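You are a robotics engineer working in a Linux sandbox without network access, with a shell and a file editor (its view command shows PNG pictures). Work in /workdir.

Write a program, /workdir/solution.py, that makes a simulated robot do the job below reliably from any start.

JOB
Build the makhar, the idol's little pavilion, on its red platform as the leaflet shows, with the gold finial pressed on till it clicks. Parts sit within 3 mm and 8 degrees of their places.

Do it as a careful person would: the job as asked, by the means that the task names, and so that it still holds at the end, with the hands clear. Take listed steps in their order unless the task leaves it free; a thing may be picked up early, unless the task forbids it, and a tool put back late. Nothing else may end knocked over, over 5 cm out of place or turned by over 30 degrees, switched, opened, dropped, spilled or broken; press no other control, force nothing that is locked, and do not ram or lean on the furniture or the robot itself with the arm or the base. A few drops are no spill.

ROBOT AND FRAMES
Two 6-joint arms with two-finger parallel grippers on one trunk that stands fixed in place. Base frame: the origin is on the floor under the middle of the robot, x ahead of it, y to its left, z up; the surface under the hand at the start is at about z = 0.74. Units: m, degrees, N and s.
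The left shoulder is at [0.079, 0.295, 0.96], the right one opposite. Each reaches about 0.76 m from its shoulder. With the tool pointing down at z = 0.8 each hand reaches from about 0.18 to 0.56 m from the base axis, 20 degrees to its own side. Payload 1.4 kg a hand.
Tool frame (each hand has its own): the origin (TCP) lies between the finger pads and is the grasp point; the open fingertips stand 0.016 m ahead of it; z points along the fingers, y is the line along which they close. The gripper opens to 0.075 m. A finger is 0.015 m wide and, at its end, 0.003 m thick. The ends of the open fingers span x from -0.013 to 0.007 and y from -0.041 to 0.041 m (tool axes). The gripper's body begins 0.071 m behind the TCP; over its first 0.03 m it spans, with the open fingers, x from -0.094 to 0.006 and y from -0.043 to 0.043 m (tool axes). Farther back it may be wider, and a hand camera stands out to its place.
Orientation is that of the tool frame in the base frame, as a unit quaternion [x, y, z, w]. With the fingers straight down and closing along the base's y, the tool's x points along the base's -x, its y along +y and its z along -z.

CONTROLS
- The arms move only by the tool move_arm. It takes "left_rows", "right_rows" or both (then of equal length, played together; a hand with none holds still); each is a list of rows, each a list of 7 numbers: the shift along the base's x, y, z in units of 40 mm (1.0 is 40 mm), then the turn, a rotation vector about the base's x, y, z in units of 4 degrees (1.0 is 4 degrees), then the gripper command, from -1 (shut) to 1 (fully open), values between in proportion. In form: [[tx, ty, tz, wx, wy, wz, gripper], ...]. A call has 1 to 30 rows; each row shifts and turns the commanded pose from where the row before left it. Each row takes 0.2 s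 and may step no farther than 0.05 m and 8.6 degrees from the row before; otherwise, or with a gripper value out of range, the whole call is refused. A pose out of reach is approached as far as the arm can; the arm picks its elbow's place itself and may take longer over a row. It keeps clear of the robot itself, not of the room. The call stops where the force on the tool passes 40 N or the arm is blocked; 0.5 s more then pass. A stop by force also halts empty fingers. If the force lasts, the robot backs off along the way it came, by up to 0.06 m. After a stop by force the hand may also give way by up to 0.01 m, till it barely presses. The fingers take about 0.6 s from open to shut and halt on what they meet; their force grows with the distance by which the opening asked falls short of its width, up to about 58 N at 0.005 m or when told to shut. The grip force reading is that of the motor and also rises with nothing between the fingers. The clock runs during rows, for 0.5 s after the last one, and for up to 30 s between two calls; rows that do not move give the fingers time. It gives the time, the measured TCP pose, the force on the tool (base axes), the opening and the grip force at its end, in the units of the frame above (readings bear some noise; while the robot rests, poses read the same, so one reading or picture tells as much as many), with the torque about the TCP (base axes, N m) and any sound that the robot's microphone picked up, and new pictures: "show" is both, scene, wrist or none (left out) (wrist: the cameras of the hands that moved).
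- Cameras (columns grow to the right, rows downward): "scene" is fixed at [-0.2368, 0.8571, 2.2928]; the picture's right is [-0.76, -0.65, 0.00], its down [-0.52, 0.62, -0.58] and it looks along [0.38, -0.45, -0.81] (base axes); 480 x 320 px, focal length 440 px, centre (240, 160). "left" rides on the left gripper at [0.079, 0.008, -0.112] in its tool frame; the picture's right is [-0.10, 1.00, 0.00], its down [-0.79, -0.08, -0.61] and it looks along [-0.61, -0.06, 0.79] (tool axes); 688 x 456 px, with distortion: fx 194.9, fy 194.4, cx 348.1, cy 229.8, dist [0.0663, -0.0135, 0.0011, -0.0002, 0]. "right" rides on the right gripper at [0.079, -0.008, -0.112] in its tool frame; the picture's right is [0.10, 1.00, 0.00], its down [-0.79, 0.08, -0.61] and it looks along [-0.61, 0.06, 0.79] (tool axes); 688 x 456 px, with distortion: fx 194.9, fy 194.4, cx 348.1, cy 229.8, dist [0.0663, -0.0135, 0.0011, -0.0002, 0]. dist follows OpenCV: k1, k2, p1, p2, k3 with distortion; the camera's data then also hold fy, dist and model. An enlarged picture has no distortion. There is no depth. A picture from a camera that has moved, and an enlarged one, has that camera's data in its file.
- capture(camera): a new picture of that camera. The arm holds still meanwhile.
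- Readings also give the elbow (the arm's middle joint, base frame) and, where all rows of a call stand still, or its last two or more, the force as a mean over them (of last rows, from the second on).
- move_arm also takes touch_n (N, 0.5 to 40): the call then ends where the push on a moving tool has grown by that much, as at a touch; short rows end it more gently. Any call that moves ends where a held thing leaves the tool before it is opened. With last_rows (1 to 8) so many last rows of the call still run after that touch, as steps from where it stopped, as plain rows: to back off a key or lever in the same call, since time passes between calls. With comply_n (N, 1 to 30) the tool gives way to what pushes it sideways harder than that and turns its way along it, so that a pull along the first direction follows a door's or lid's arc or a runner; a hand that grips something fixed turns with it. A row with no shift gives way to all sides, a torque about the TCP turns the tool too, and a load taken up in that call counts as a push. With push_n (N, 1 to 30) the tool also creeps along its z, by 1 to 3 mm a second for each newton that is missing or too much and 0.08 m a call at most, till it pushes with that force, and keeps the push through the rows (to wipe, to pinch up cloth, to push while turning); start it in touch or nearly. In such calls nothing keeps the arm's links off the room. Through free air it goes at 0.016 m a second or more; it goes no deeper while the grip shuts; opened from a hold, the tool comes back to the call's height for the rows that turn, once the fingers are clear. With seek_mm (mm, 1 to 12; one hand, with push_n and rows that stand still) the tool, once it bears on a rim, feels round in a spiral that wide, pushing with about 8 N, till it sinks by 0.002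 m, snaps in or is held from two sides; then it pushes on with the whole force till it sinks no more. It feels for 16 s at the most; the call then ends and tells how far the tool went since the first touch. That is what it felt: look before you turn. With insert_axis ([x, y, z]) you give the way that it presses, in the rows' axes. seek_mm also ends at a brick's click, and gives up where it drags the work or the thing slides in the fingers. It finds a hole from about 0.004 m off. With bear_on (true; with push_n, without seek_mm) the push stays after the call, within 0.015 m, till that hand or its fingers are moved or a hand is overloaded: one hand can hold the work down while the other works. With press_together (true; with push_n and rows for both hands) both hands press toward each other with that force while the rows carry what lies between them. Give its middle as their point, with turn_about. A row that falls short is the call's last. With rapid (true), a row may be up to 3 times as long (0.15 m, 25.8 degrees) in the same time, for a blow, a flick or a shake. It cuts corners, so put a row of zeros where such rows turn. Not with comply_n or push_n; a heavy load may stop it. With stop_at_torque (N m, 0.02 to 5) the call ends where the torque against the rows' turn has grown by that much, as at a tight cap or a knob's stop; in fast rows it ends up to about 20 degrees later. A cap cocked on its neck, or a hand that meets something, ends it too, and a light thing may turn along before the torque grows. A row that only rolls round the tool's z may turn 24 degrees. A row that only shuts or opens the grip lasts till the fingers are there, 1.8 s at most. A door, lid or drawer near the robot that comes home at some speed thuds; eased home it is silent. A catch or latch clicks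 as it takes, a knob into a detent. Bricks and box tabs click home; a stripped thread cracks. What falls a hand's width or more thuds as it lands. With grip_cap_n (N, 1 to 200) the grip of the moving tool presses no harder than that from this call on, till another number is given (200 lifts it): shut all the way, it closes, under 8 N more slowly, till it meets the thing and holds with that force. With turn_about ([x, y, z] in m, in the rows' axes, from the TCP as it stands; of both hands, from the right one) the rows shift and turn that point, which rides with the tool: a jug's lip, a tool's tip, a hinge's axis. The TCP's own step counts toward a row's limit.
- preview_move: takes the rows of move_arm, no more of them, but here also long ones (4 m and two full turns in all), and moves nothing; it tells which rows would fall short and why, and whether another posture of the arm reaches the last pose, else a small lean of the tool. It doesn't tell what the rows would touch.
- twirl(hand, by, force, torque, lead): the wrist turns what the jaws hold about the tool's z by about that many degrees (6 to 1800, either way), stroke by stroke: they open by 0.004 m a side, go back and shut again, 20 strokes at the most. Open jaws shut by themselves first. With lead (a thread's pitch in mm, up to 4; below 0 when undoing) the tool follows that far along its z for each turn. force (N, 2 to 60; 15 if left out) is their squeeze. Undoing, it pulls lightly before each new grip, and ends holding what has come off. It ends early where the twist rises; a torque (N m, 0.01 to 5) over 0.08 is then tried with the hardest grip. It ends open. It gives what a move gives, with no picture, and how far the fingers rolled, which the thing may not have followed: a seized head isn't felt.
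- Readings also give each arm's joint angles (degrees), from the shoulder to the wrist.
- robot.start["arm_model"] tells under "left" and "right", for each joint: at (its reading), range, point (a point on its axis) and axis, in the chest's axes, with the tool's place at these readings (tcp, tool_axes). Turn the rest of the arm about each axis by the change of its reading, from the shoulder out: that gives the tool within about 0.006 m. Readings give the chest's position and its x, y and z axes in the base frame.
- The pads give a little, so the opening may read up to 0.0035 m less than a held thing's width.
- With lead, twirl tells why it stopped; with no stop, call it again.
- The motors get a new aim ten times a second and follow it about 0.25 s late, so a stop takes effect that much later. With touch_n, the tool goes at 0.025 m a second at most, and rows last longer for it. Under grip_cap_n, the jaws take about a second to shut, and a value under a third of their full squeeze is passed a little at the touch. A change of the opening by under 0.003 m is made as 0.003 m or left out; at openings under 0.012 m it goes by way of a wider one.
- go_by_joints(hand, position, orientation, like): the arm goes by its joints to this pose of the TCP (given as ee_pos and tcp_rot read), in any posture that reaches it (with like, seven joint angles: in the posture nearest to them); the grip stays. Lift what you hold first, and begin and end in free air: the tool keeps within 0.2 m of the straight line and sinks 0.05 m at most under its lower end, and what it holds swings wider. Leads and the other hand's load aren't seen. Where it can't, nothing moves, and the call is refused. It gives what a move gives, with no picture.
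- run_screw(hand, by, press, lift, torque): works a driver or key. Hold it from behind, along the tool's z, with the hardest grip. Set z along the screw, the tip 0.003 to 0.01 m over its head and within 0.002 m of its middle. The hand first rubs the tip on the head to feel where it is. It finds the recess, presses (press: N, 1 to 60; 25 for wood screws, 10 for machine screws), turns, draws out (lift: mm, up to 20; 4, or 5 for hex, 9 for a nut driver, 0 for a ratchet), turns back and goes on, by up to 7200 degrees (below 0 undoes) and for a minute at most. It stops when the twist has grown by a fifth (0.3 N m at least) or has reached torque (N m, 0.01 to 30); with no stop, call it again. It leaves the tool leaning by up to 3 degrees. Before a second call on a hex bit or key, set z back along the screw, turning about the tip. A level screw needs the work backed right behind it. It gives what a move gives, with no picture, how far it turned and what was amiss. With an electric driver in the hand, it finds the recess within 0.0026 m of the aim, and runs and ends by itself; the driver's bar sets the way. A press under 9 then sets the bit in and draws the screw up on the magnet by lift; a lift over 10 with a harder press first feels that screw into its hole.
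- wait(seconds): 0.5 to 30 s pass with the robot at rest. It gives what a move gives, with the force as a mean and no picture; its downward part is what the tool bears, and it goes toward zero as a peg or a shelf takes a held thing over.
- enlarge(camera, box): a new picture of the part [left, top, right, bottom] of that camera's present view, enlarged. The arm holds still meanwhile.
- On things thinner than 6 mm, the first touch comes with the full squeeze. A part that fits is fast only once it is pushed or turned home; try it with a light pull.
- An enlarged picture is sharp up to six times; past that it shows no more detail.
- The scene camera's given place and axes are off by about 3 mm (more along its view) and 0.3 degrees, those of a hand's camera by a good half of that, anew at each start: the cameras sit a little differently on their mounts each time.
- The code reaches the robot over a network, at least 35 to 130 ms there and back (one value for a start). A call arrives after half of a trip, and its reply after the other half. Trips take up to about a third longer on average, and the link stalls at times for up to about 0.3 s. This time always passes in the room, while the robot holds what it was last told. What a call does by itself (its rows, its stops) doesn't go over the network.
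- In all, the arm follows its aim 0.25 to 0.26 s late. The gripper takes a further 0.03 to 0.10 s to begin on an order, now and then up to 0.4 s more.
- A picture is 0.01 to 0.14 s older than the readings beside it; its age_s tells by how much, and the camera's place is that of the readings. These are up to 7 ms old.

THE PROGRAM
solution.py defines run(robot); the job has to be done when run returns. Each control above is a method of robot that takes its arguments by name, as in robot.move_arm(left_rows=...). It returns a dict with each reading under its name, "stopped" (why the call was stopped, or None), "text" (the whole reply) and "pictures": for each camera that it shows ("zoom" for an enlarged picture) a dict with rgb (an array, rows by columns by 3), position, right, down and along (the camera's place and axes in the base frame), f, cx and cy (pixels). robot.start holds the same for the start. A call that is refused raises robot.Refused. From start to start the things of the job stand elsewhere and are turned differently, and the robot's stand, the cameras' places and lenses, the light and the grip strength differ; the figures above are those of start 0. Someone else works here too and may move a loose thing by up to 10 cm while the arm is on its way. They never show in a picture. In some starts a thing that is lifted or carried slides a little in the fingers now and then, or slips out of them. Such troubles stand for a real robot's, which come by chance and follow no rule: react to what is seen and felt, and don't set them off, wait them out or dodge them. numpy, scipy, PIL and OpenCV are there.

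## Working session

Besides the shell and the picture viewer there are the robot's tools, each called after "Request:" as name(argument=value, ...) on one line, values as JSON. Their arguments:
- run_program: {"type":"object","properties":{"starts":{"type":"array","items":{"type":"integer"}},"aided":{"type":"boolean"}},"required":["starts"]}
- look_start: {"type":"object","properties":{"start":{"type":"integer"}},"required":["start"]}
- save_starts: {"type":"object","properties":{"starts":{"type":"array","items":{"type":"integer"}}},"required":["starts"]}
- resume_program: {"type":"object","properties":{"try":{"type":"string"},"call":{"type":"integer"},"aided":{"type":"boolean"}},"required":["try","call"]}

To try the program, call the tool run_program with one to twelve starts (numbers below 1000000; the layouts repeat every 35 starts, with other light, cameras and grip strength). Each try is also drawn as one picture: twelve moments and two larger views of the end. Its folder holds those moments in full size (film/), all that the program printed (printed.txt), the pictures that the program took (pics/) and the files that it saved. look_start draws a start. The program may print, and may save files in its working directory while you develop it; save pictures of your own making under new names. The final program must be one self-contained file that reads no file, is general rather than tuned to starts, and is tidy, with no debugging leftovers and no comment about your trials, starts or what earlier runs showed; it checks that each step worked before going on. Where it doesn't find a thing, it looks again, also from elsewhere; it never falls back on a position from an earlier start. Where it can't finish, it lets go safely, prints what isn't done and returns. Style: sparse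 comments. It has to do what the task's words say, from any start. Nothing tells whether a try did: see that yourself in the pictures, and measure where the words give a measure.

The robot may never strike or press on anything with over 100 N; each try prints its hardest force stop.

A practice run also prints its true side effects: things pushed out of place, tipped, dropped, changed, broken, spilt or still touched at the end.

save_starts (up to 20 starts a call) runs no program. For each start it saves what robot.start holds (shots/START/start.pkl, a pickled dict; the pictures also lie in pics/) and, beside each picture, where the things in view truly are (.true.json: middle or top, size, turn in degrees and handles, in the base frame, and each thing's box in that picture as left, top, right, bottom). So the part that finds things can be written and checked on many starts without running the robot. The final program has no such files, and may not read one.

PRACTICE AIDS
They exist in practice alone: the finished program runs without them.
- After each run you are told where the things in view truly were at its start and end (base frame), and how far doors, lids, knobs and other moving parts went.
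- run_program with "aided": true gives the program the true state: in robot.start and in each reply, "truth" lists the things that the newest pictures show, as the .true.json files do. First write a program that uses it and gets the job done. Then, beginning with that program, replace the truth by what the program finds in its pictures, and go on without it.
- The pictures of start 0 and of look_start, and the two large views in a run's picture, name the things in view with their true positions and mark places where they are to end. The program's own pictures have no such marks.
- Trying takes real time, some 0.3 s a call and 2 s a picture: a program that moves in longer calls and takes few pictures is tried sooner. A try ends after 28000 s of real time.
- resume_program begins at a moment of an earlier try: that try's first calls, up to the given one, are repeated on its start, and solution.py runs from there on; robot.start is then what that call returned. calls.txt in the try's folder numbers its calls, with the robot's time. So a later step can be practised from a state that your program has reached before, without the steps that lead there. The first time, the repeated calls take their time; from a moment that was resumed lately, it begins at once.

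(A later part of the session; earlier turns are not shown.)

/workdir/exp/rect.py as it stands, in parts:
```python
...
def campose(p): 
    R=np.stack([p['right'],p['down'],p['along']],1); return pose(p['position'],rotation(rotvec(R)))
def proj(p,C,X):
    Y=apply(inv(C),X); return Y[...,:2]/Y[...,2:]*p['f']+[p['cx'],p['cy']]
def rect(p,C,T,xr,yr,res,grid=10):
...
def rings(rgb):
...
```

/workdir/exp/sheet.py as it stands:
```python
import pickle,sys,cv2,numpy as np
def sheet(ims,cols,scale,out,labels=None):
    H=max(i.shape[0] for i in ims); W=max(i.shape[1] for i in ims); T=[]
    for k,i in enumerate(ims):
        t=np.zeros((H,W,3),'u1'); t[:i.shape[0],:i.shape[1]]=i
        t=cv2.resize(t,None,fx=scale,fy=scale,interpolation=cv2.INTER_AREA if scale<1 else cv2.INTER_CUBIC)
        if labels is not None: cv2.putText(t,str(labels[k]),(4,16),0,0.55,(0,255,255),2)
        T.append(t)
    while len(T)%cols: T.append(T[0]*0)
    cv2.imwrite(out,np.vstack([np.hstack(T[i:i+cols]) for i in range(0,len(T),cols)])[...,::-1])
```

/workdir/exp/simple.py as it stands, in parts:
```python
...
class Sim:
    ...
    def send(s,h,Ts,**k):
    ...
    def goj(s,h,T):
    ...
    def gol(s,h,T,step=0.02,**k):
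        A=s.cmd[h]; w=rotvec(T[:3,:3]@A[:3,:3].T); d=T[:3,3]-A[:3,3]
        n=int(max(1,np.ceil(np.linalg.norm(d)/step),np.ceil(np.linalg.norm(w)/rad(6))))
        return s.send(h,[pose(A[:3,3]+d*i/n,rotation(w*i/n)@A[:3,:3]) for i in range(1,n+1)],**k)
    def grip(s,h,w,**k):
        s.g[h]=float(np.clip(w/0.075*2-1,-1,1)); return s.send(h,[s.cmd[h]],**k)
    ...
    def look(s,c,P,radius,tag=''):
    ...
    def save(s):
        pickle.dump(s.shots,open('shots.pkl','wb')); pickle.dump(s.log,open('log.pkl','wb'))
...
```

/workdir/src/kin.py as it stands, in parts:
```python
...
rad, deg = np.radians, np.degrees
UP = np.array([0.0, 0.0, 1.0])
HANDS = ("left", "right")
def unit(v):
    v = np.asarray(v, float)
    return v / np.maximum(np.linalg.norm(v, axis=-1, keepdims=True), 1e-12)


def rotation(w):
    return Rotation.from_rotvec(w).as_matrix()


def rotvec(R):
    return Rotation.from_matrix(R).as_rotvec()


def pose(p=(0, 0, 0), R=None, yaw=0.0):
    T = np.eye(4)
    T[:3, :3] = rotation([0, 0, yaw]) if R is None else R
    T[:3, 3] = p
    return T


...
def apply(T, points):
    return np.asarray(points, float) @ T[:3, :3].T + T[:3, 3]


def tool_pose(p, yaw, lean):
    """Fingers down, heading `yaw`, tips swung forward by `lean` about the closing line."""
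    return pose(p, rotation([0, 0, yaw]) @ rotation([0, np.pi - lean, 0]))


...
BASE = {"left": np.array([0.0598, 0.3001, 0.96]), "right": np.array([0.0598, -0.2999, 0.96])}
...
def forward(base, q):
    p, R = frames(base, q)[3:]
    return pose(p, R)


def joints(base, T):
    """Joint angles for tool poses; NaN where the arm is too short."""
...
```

View /tmp/a.png

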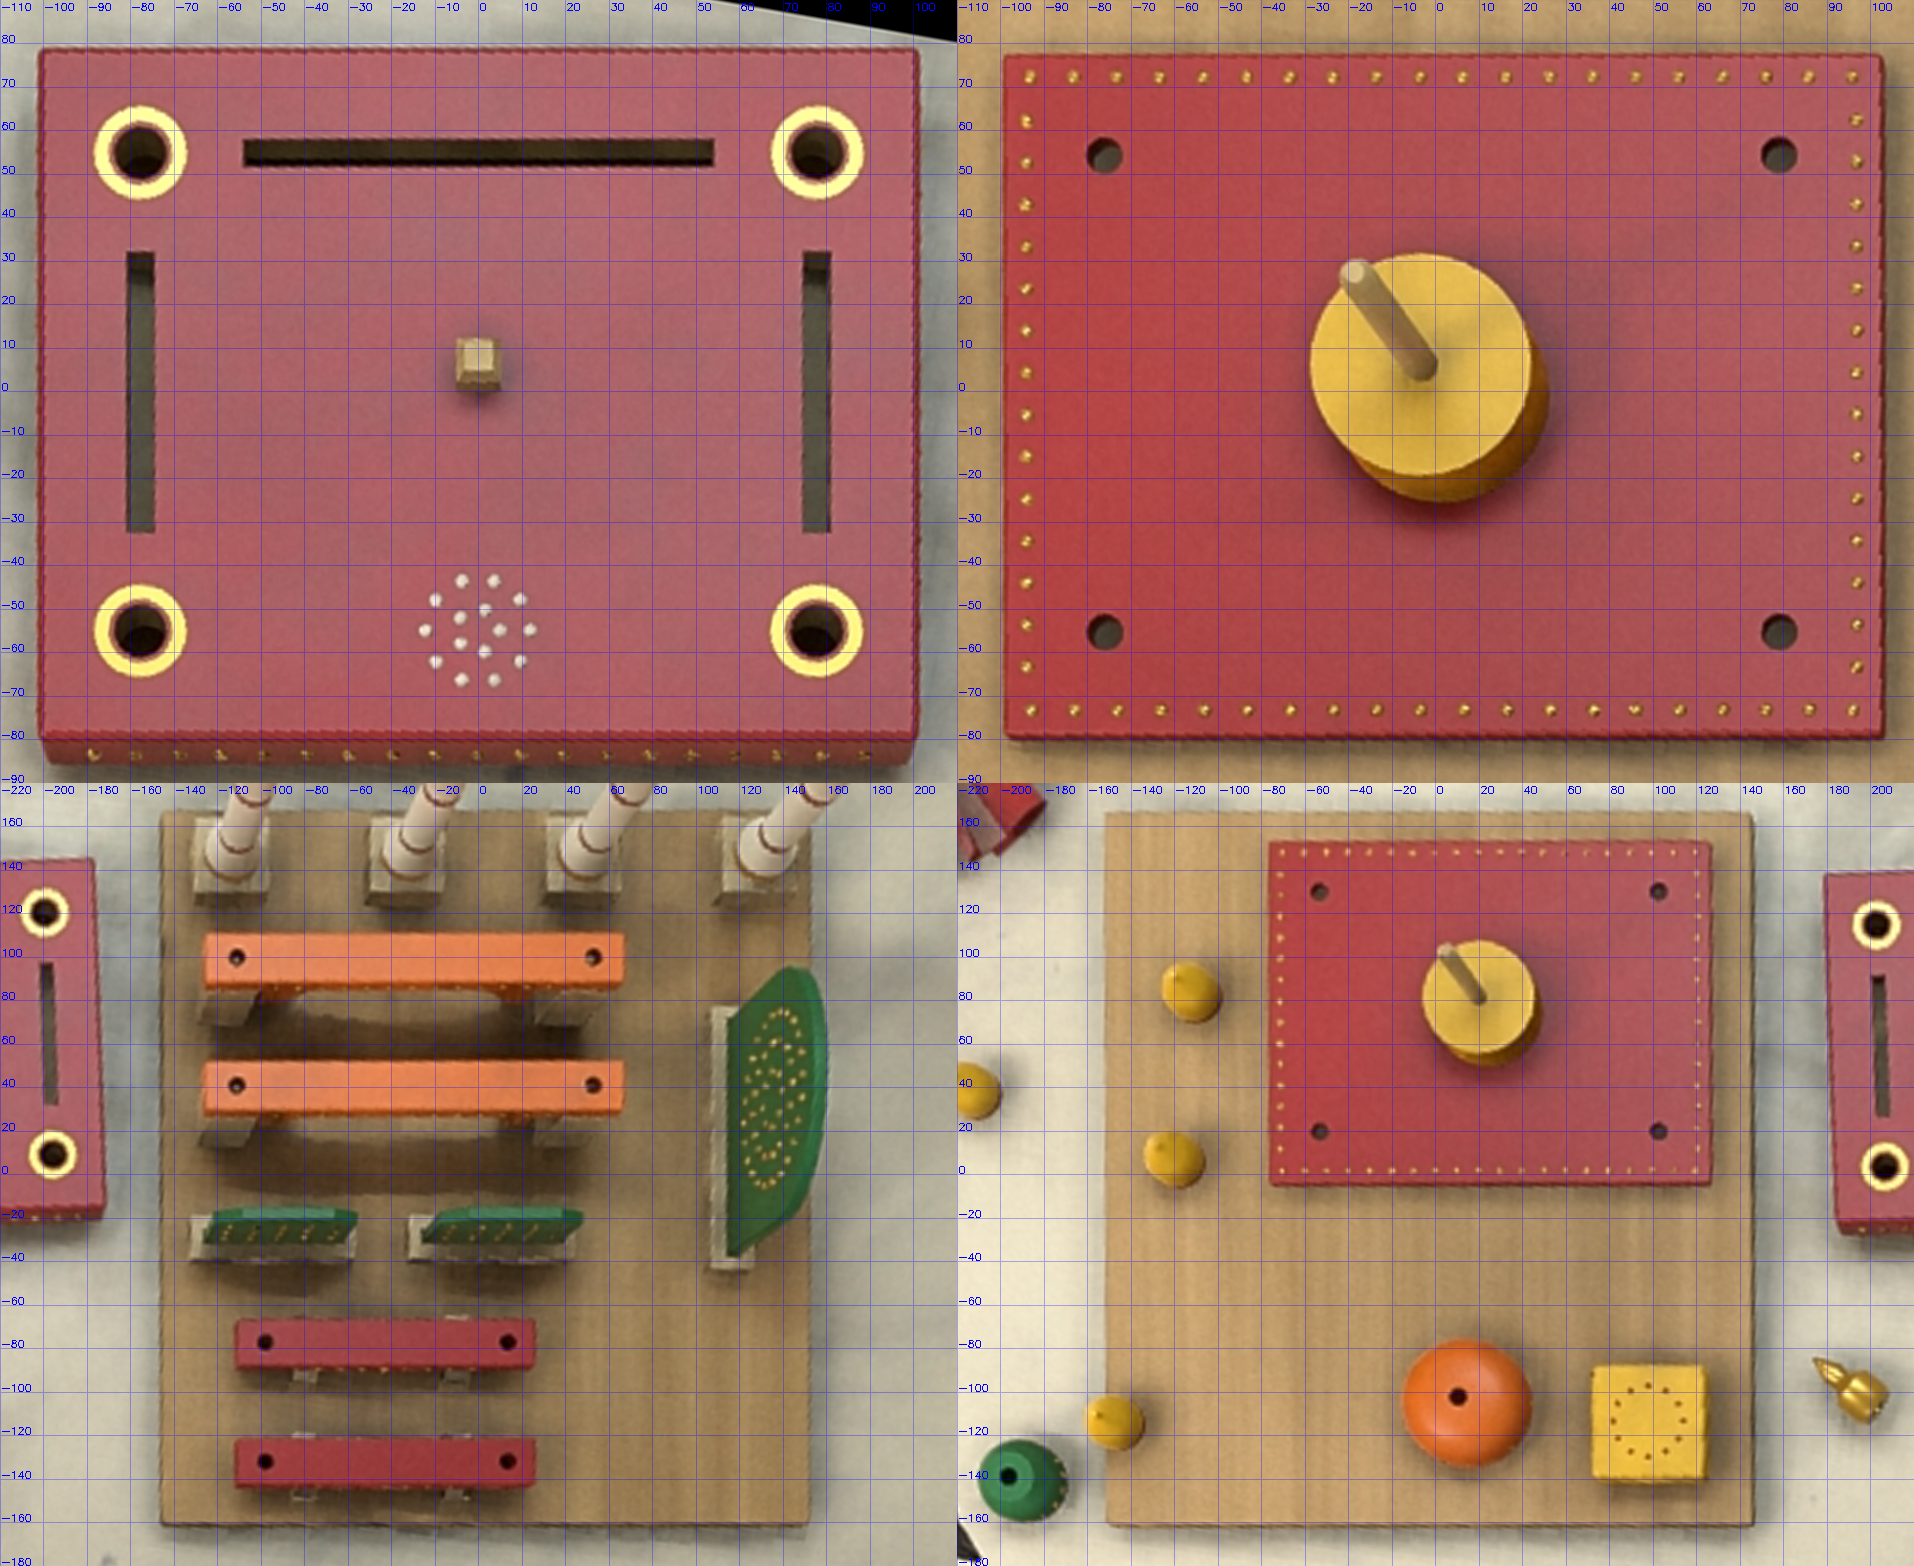

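```bash
cd /workdir && cat > exp/pnp.py <<'EOF'
import sys; sys.path.insert(0,'/workdir/exp')
from rect import *
import itertools
from scipy.optimize import least_squares
np.set_printoptions(precision=2,suppress=True,linewidth=160)
H=np.array([[-78,-55,0],[78,-55,0],[78,55,0],[-78,55,0]])/1000
for st,Tp in ((13,pose([0.527,0.056,0.766],yaw=rad(-88))),(19,pose([0.524,-0.09,0.766],yaw=rad(-101))),(8,pose([0.551,0.115,0.766],yaw=rad(-86)))):
    S=pickle.load(open(f'runs/007_start{st}/shots.pkl','rb')); X=apply(Tp,H); out={}
    for i,s in enumerate(S):
        if s['tag']!='plat' or s['cam']=='scene': continue
        p=s['pic']; C=campose(p); u=rings(p['rgb'])
        if len(u)!=4: continue
        v=proj(p,C,X)
        u=min((u[list(k)] for k in itertools.permutations(range(4))),key=lambda w:((w-w.mean(0)-v+v.mean(0))**2).sum())
        tcp=np.array(s['r'][s['cam']+'_ee_pos'])
        E=lambda e:pose(tcp+e[:3],rotation(e[3:]))@pose(-tcp)
        r=least_squares(lambda e:(proj(p,E(e)@C,X)-u).ravel(),np.zeros(6))
        T=pose(tcp,Rotation.from_quat(s['r'][s['cam']+'_tcp_rot']).as_matrix()); q=joints(BASE[s['cam']],T)
        out[i]=(s['cam'],E(r.x),q,r.x,T)
        if st==13 and len(out)%2: print(i,s['cam'][0],deg(q).round(),r.x[:3]*1000,deg(r.x[3:]),deg(T[:3,:3].T@r.x[3:]),round(abs(r.fun).max(),2))
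    pickle.dump(out,open(f'runs/007_start{st}/pnp.pkl','wb'))
    for h in HANDS:
        D=[v for v in out.values() if v[0]==h]
        def res(x,mode):
            o=[]
            for _,_,q,e,T in D:
                F=forward(BASE[h]+x[6:9],q+x[:6])
                if mode>=1: F=F@pose(x[9:12])
                if mode>=2: F=F@pose(R=rotation(x[12:15]))
                o.append(np.r_[(F[:3,3]-T[:3,3]-e[:3])*1000,deg(rotvec(F[:3,:3]@T[:3,:3].T)-e[3:])*3])
            return np.r_[np.concatenate(o),x]
        for mode in range(3):
            r=least_squares(res,np.zeros(15),args=(mode,),loss='soft_l1'); f=r.fun[:-15].reshape(-1,6)/[1,1,1,3,3,3]
            print(st,h,len(D),'dq',deg(r.x[:6]),r.x[6:12]*1000,deg(r.x[12:]),'mad',np.median(abs(f),0)*1.5)
EOF
python3 exp/pnp.py
```

```text
22 l [  0.  17. 103.  54. -52.  81.] [-2.66  0.98 -5.09] [ 1.83 -1.65 -0.71] [-0.6   1.66  1.86] 0.17
26 l [ 18.  -1. 111.  46. -35.  51.] [-4.84  1.59 -2.68] [ 1.83 -0.71 -0.38] [-1.15  0.66  1.49] 0.07
32 l [-59.   8. 103.  52.  50. -69.] [-6.65 -5.75 -2.64] [ 0.83 -1.25 -0.74] [ 0.32 -1.44  0.79] 0.1
37 l [-29.  -2. 105.  43.  19. -25.] [-5.13 -1.97 -0.56] [ 1.16 -1.01 -0.23] [-0.72 -1.05  0.89] 0.04
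42 l [-56.  19.  94.  50.  25. -55.] [-4.48 -3.24 -2.89] [ 0.82 -1.39 -0.56] [-0.36 -1.43  0.86] 0.06
52 l [-12.  20.  72.  77.   9. -36.] [-3.46 -4.95 -0.26] [ 0.96 -0.85 -1.03] [-0.24 -1.19  1.12] 0.08
62 l [-34.  -6. 113.  34.  18. -20.] [-6.37 -3.04 -1.13] [ 1.23 -1.13 -0.46] [-0.7  -0.96  1.26] 0.08
74 l [ 24.  16.  98.  81. -38. 114.] [-1.3   3.16 -3.95] [ 1.93 -1.55 -1.32] [-0.44  1.79  2.11] 0.11
95 l [-12.   3. 107.  55. -33.  62.] [-1.95  1.76 -2.92] [ 1.68 -1.8  -0.63] [-1.31  1.32  1.73] 0.02
103 l [ 18.  16.  86.  55. -23.  45.] [-4.62  1.32 -1.08] [ 1.69 -0.57 -0.41] [-1.27  0.38  1.26] 0.07
125 r [ -3.   4.  98.  55.  23. -44.] [2.14 0.63 0.08] [-0.17 -1.87  1.6 ] [ 0.39 -1.19 -2.13] 0.04
137 r [10.  9. 91. 67. -5. 18.] [ 0.17 -0.22 -1.71] [ 0.38 -0.99  1.66] [-0.9  -0.93 -1.48] 0.01
143 r [ 34.   1. 111.  42.  -9.  17.] [ 0.64 -0.42 -1.75] [ 0.06 -0.7   1.68] [-0.68 -0.7  -1.54] 0.04
149 r [  2.  13.  90.  52.  20. -35.] [ 1.78  0.77 -0.3 ] [-0.08 -1.69  1.58] [ 0.18 -1.19 -1.97] 0.14
158 r [ 26.  13. 100.  62.  -2.  27.] [-0.02  0.81 -2.4 ] [ 0.86 -0.75  1.76] [-1.04 -0.72 -1.68] 0.02
171 r [ 35.  -8. 120.  24. -13.  12.] [-0.73  0.97 -0.36] [-0.46 -0.88  1.87] [-0.83 -0.72 -1.82] 0.02
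176 r [ 30.  -3. 104.  51. -14.  22.] [-0.06  0.87 -1.66] [-0.   -0.66  1.79] [-0.89 -0.67 -1.55] 0.09
182 r [ 47.   4. 115.  36.   4.  -8.] [ 1.8   0.72 -1.49] [ 0.28 -1.11  1.44] [ 0.07 -0.86 -1.62] 0.03
192 r [  9.  19.  80.  77.  35. -85.] [ 1.82  3.61 -0.12] [ 0.76 -2.27  1.24] [ 1.2  -0.59 -2.34] 0.04
200 r [ 29. -13. 127.  49. -13.  35.] [-0.51  0.67 -2.11] [ 0.37 -0.61  1.71] [-1.03 -0.57 -1.44] 0.04
13 left 19 dq [-0.2   0.44 -0.93 -0.24  1.34  1.03] [-9.22 -2.93 -4.69  0.    0.    0.  ] [0. 0. 0.] mad [1.   1.85 1.84 0.38 0.19 0.16]
13 left 19 dq [-0.06 -0.06  1.67 -2.32  1.34  1.13] [-4.32 -7.48  0.44  1.85  2.23 -5.64] [0. 0. 0.] mad [1.46 0.9  1.43 0.32 0.17 0.14]
13 left 19 dq [-0.05 -0.13  1.81 -2.47  1.4   0.58] [-4.38 -7.87  0.56  1.85  2.87 -5.76] [0.05 0.15 0.57] mad [1.45 0.93 1.58 0.3  0.09 0.14]
13 right 20 dq [-0.4  -0.68  0.83 -1.19  0.66 -2.05] [-0.99  1.63 -2.09  0.    0.    0.  ] [0. 0. 0.] mad [0.62 1.01 0.49 0.12 0.18 0.13]
13 right 20 dq [-0.37 -0.64  0.95 -1.35  0.65 -2.  ] [-1.74  1.73 -1.01 -0.56 -0.66  0.62] [0. 0. 0.] mad [0.54 1.   0.56 0.12 0.17 0.11]
13 right 20 dq [-0.35 -0.65  0.93 -1.33  0.67 -1.  ] [-1.66  1.54 -1.09 -0.56 -1.41  0.65] [ 0.05  0.01 -0.99] mad [0.47 0.98 0.55 0.13 0.18 0.11]
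19 left 11 dq [ 0.12 -0.23  0.54 -0.22  0.28  1.  ] [-2.18 -3.45 -0.59  0.    0.    0.  ] [0. 0. 0.] mad [1.73 0.94 2.62 0.43 0.52 0.5 ]
19 left 11 dq [-9.    1.28 -6.82  8.96  4.41 -7.75] [ 51.84  36.27 156.35 102.28  -3.6  146.98] [0. 0. 0.] mad [27.99  9.67  2.68  3.53  2.65  0.94]
19 left 11 dq [-25.93  -3.97  27.53 -20.14  -1.73 -10.54] [257.18 216.87 463.07 173.6  -90.55 343.89] [-16.1   -4.37 -10.31] mad [16.27 27.04  7.54  5.38  2.21  0.38]
19 right 15 dq [ 0.73 -0.15 -0.95  3.58  1.18  2.66] [15.02 -7.93 -9.32  0.    0.    0.  ] [0. 0. 0.] mad [2.42 5.4  2.27 0.35 0.55 0.39]
19 right 15 dq [ 1.3   0.06 -3.16  5.59  1.17  3.29] [12.55 -8.78 -8.54  0.11 -4.73  9.46] [0. 0. 0.] mad [6.42 3.54 0.99 0.4  0.81 0.32]
19 right 15 dq [ 1.8   0.25 -4.15  6.97  1.32  1.86] [ 14.22 -10.36  -9.7    0.67  -5.08  11.86] [ 0.46 -0.48  1.88] mad [8.68 5.13 1.57 0.57 0.94 0.28]
8 left 11 dq [ 0.51  0.28  1.12 -1.62 -1.9   3.53] [-8.49 -0.79  1.36  0.    0.    0.  ] [0. 0. 0.] mad [4.31 2.01 6.29 0.74 0.27 0.3 ]
8 left 11 dq [ -0.53   6.29 -12.34   5.63  -1.84   2.51] [-59.43  33.36 -21.2  -25.17 -21.52  34.12] [0. 0. 0.] mad [17.65 10.58 26.7   1.53  0.49  0.48]
8 left 11 dq [ -1.16   5.72 -11.55   6.09  -2.31   1.01] [-46.47  43.5  -19.03 -17.66 -26.97  31.65] [-1.14 -0.73  1.08] mad [17.32  9.19 26.11  1.21  0.91  0.16]
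8 right 12 dq [-0.38  0.07  0.7   3.24 -0.82 -0.33] [16.98  0.1  -0.65  0.    0.    0.  ] [0. 0. 0.] mad [3.83 4.56 1.23 0.6  0.83 1.06]
8 right 12 dq [-1.12 -9.14  7.76  5.52 -0.86 -1.1 ] [106.31 -54.32 -51.84 -84.64  55.97 -11.64] [0. 0. 0.] mad [48.17 20.46 45.69  0.72  0.89  1.07]
8 right 12 dq [  0.06 -12.01  48.16 -32.33  -0.75   0.11] [170.82 -23.62  31.04 -98.09  63.81 -75.8 ] [ 0.27  0.05 -0.05] mad [39.04 22.78 36.71  0.54  0.39  1.06]
```

```bash
cd /workdir && cat > /tmp/e2.py <<'EOF'
import sys; sys.path.insert(0,'/workdir/exp')
from rect import *
S=pickle.load(open('runs/007_start13/shots.pkl','rb')); E=pickle.load(open('runs/007_start13/pnp.pkl','rb'))
V=[]
for i,e in E.items():
    for j in range(i,min(i+3,len(S))):
        if S[j]['r']['time_s']==S[i]['r']['time_s']: V.append((j,S[j]['pic'],e[1]@campose(S[j]['pic'])))
def best(c,n,xr,yr,res,k=2,grid=10):
    c=np.array(c); out=[]
    for j,p,C in V:
        d=C[:3,3]-c-[0,0,np.mean(yr)/1000]; nn=unit(d*[1,1,0]) if n is None else np.array(n,float)*np.sign(d@n)
        T=pose(c,np.stack([np.cross(UP,nn),UP,nn],1))
        im=rect(p,C,T,xr,yr,res*4,0)
        ok=(im.max(2)>95).mean()
        out.append((ok**3*(unit(d)@nn)**2/np.linalg.norm(d)**.3,j,p,C,T))
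    out.sort(key=lambda t:-t[0])
    return [rect(p,C,T,xr,yr,res,grid) for _,j,p,C,T in out[:k]]
a=best([0.61,-0.105,0.754],None,(-25,25),(0,220),0.2,2)+best([0.61,-0.265,0.754],None,(-25,25),(0,220),0.2,1)
b=best([0.493,-0.18,0.81],(1,0,0),(-105,105),(-62,10),0.2,1)+best([0.483,-0.332,0.752],(0,1,0),(-70,70),(0,130),0.2,1)+best([0.435,-0.125,0.752],(1,0,0),(-42,42),(0,65),0.2,2)
W=np.zeros((1100,1900,3),'u1')
def put(i,x,y): W[y:y+i.shape[0],x:x+i.shape[1]]=i
for k,i in enumerate(a): put(i,250*k,0)
put(b[0],760,0); put(b[1],760,400); put(b[2],1470,400); put(b[3],1470,740)
cv2.imwrite('/tmp/a.png',W[...,::-1])
EOF
python3 /tmp/e2.py
```

```text
(no output)
```

View /tmp/a.png

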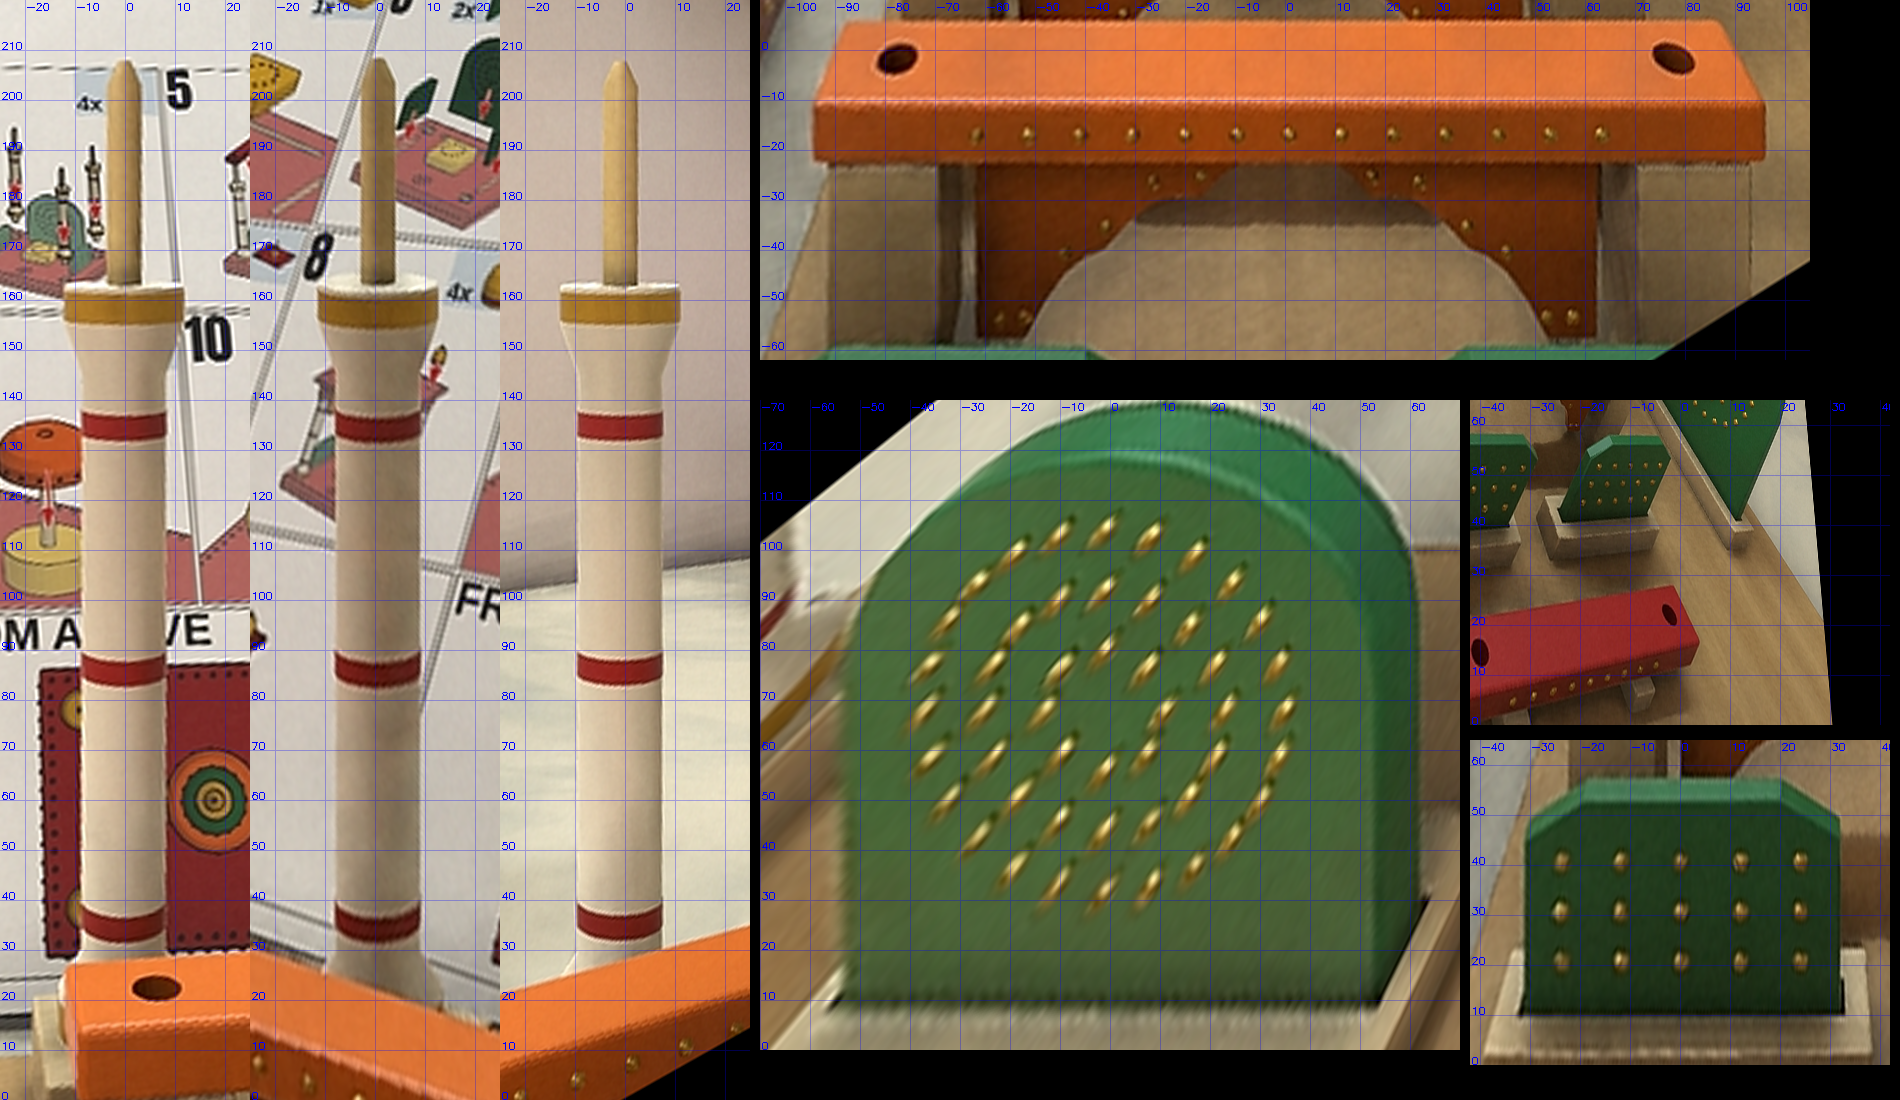

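```bash
cd /workdir && cat > solution.py <<'EOF'
import sys
sys.path.insert(0,'/workdir/exp')
from simple import *
def run(robot):
    s=Sim(robot); h='left'
    s.goj('right',tool_pose([0.25,-0.48,1.0],rad(-30),0))
    s.grip(h,0.075)
    def at(P,yaw,lean,back,up,r):
        P=np.array(P); d=np.array([np.cos(rad(yaw)),np.sin(rad(yaw)),0])
        T=tool_pose(P-back*d+up*UP,rad(yaw),rad(lean)); H=T.copy(); H[2,3]=0.9
        if not s.goj(h,H): return
        s.gol(h,T); s.send(h,[T]*2); s.look(h,P,r,'part'); s.look(h,[0.527,0.056,0.76],0.12,'plat'); s.gol(h,H)
    at([0.354,0.487,0.768],0,48,0.0,0.03,0.025)
    at([0.51,0.558,0.756],40,48,0.0,0.035,0.025)
    at([0.332,0.53,0.752],80,48,0.02,0.055,0.03)
    at([0.358,0.325,0.765],60,48,0.03,0.045,0.04)
    at([0.358,0.325,0.765],-60,48,0.03,0.05,0.04)
    at([0.372,0.15,0.75],-30,0,-0.07,0.05,0.03)
    at([0.372,0.15,0.75],-40,48,0.0,0.04,0.03)
    at([0.543,0.315,0.79],0,48,0.05,0.03,0.055)
    at([0.533,0.056,0.772],-30,48,0.0,0.03,0.02)
    at([0.475,-0.024,0.768],-30,20,0.0,0.03,0.02)
    at([0.353,0.24,0.761],-90,45,0.02,0.05,0.04)
    at([0.353,0.24,0.761],-45,20,0.0,0.05,0.04)
    s.save()
EOF
```

```text
(no output)
```

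Request:
run_program(starts=[13], aided=true)

```text
start 13: the program ran to its end; ended at 93 s after 71 calls; force stops 0; side effects: none; picture: runs/008_start13/film.png
truly, at the start (base frame, m): red platform middle [0.527, 0.056, 0.759], turned -88.0 degrees; yellow seat middle [0.353, 0.24, 0.761], turned -90.0 degrees; green back panel middle [0.483, -0.335, 0.812], turned 0.0 degrees; green railing middle [0.438, -0.125, 0.779], turned -90.0 degrees; green railing middle [0.438, -0.225, 0.779], turned -90.0 degrees; cream pillar middle [0.61, -0.345, 0.859], turned -90.0 degrees; cream pillar middle [0.61, -0.265, 0.859], turned -90.0 degrees; cream pillar middle [0.61, -0.185, 0.859], turned -90.0 degrees; cream pillar middle [0.61, -0.105, 0.859], turned -90.0 degrees; red beam middle [0.334, -0.175, 0.766], turned -90.0 degrees; orange arch middle [0.493, -0.18, 0.783], turned -90.0 degrees; red beam middle [0.388, -0.175, 0.766], turned -90.0 degrees; orange arch middle [0.549, -0.18, 0.783], turned -90.0 degrees; red roof middle [0.543, 0.315, 0.794], turned -90.0 degrees; yellow corner dome middle [0.354, 0.487, 0.768], turned 0.0 degrees; yellow corner dome middle [0.51, 0.558, 0.756], turned -109.0 degrees
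truly, at the end (base frame, m): red platform middle [0.527, 0.056, 0.759], turned -88.0 degrees; yellow seat middle [0.353, 0.24, 0.761], turned -90.0 degrees; green back panel middle [0.483, -0.335, 0.812], turned 0.0 degrees; green railing middle [0.438, -0.125, 0.779], turned -90.0 degrees; green railing middle [0.438, -0.225, 0.779], turned -90.0 degrees; cream pillar middle [0.61, -0.345, 0.859], turned -90.0 degrees; cream pillar middle [0.61, -0.265, 0.859], turned -90.0 degrees; cream pillar middle [0.61, -0.185, 0.859], turned -90.0 degrees; cream pillar middle [0.61, -0.105, 0.859], turned -90.0 degrees; red beam middle [0.334, -0.175, 0.766], turned -90.0 degrees; orange arch middle [0.493, -0.18, 0.783], turned -90.0 degrees; red beam middle [0.388, -0.175, 0.766], turned -90.0 degrees; orange arch middle [0.549, -0.18, 0.783], turned -90.0 degrees; red roof middle [0.543, 0.315, 0.794], turned -90.0 degrees; yellow corner dome middle [0.354, 0.487, 0.768], turned 0.0 degrees; yellow corner dome middle [0.51, 0.558, 0.756], turned -109.0 degrees
```

```bash
cd /workdir && python3 -c "
import sys; sys.path.insert(0,'exp')
from sheet import *
S=pickle.load(open('runs/008_start13/shots.pkl','rb'))
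I=[i for i,s in enumerate(S) if s['tag']=='part']
sheet([S[i]['pic']['rgb'][::-1,::-1] for i in I],4,0.7,'/tmp/a.png',I)
"
```

```text
(no output)
```

View /tmp/a.png

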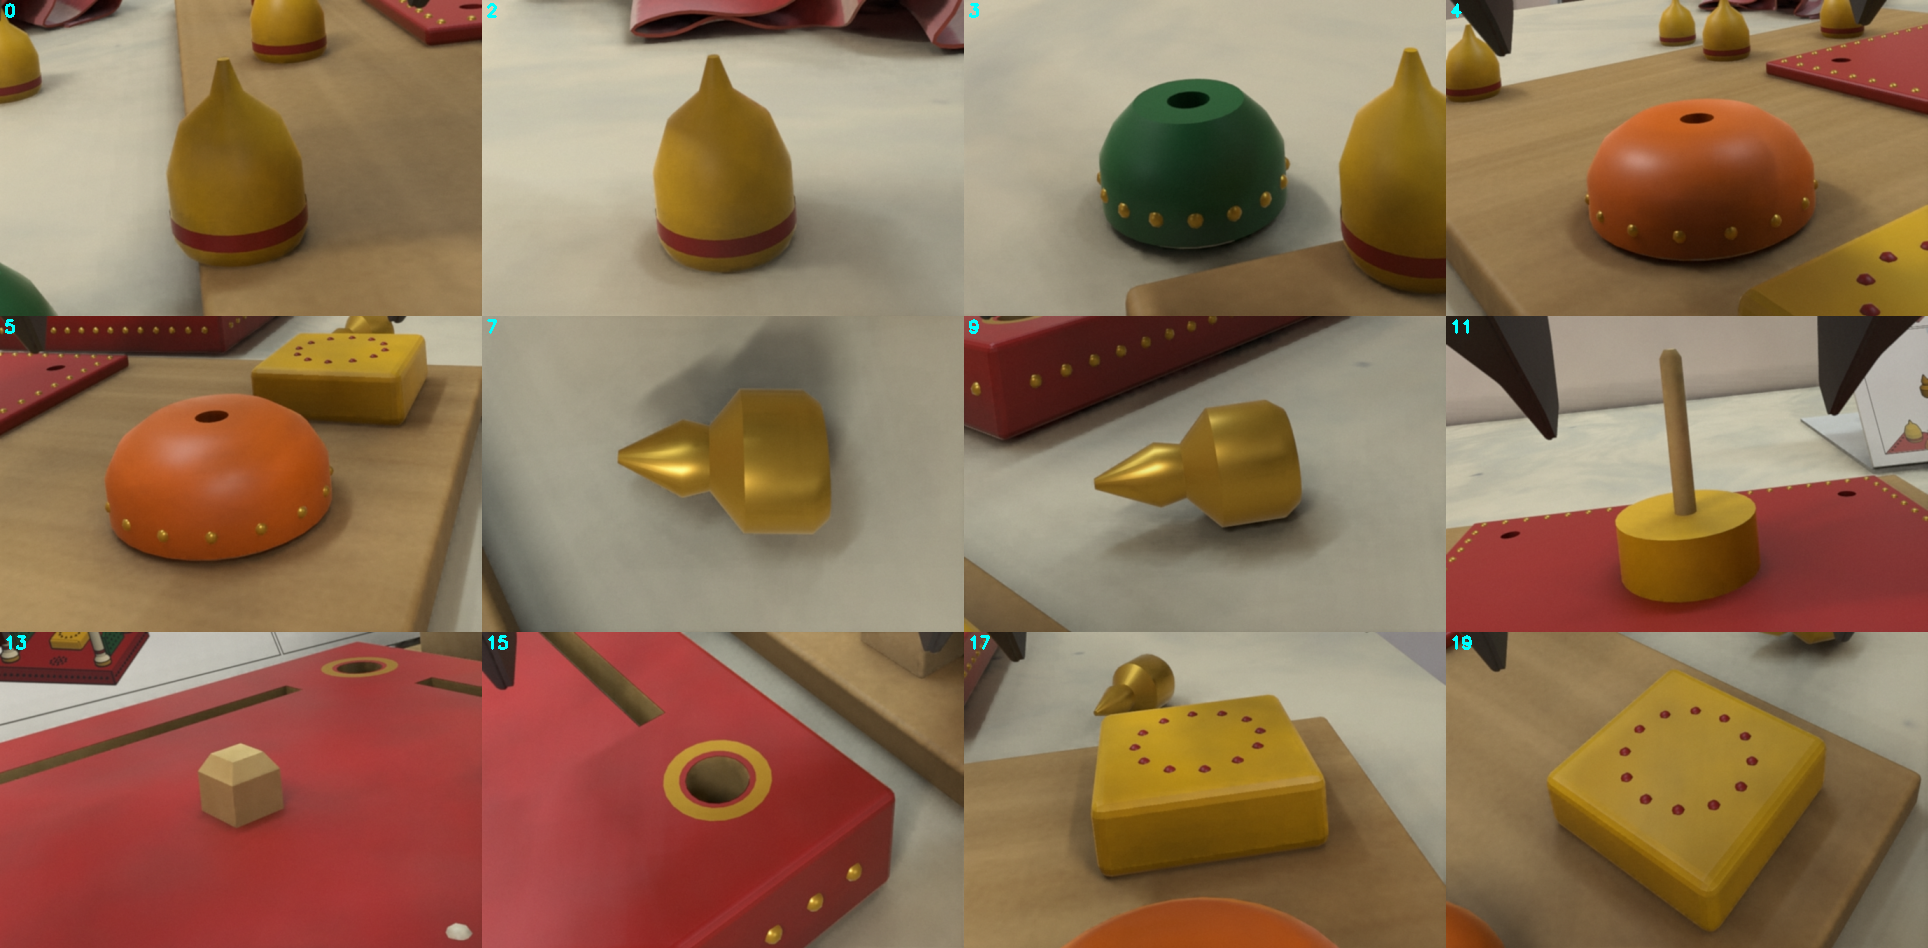

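```bash
cd /workdir && cat > /tmp/e3.py <<'EOF'
import sys; sys.path.insert(0,'/workdir/exp')
from rect import *
def tool(s,h): return pose(s['r'][h+'_ee_pos'],Rotation.from_quat(s['r'][h+'_tcp_rot']).as_matrix())
S=pickle.load(open('runs/007_start13/shots.pkl','rb'))
F=[s for s in S if s['tag']=='fingers' and s['cam']=='left']
g=lambda im:(255*(im/255.)**0.55).astype('u1')
out=[]
for s in (F[0],F[6]):
    print(s['r']['left_width'])
    T=tool(s,'left')@pose([0.0065,0,0],np.array([[0,0,1],[1,0,0],[0,1,0.]]))
    out.append(g(rect(s['pic'],campose(s['pic']),T,(-75,75),(-80,25),0.17)))
s=F[0]
T=tool(s,'left')@pose([0,-0.0378,0],np.array([[1,0,0],[0,0,-1],[0,1,0.]]))
out.append(g(rect(s['pic'],campose(s['pic']),T,(-115,35),(-80,25),0.17)))
S=pickle.load(open('runs/006_start10/shots.pkl','rb'))
s=S[2]
T=tool(s,'left')@pose([0,0,0],np.array([[1,0,0],[0,0,-1],[0,1,0.]]))
out.append(g(rect(s['pic'],campose(s['pic']),T,(-250,170),(-255,40),0.17*2.8,20)))
sheet(out,2,1,'/tmp/a.png')
EOF
python3 /tmp/e3.py
```

```text
0.075
0.0
```

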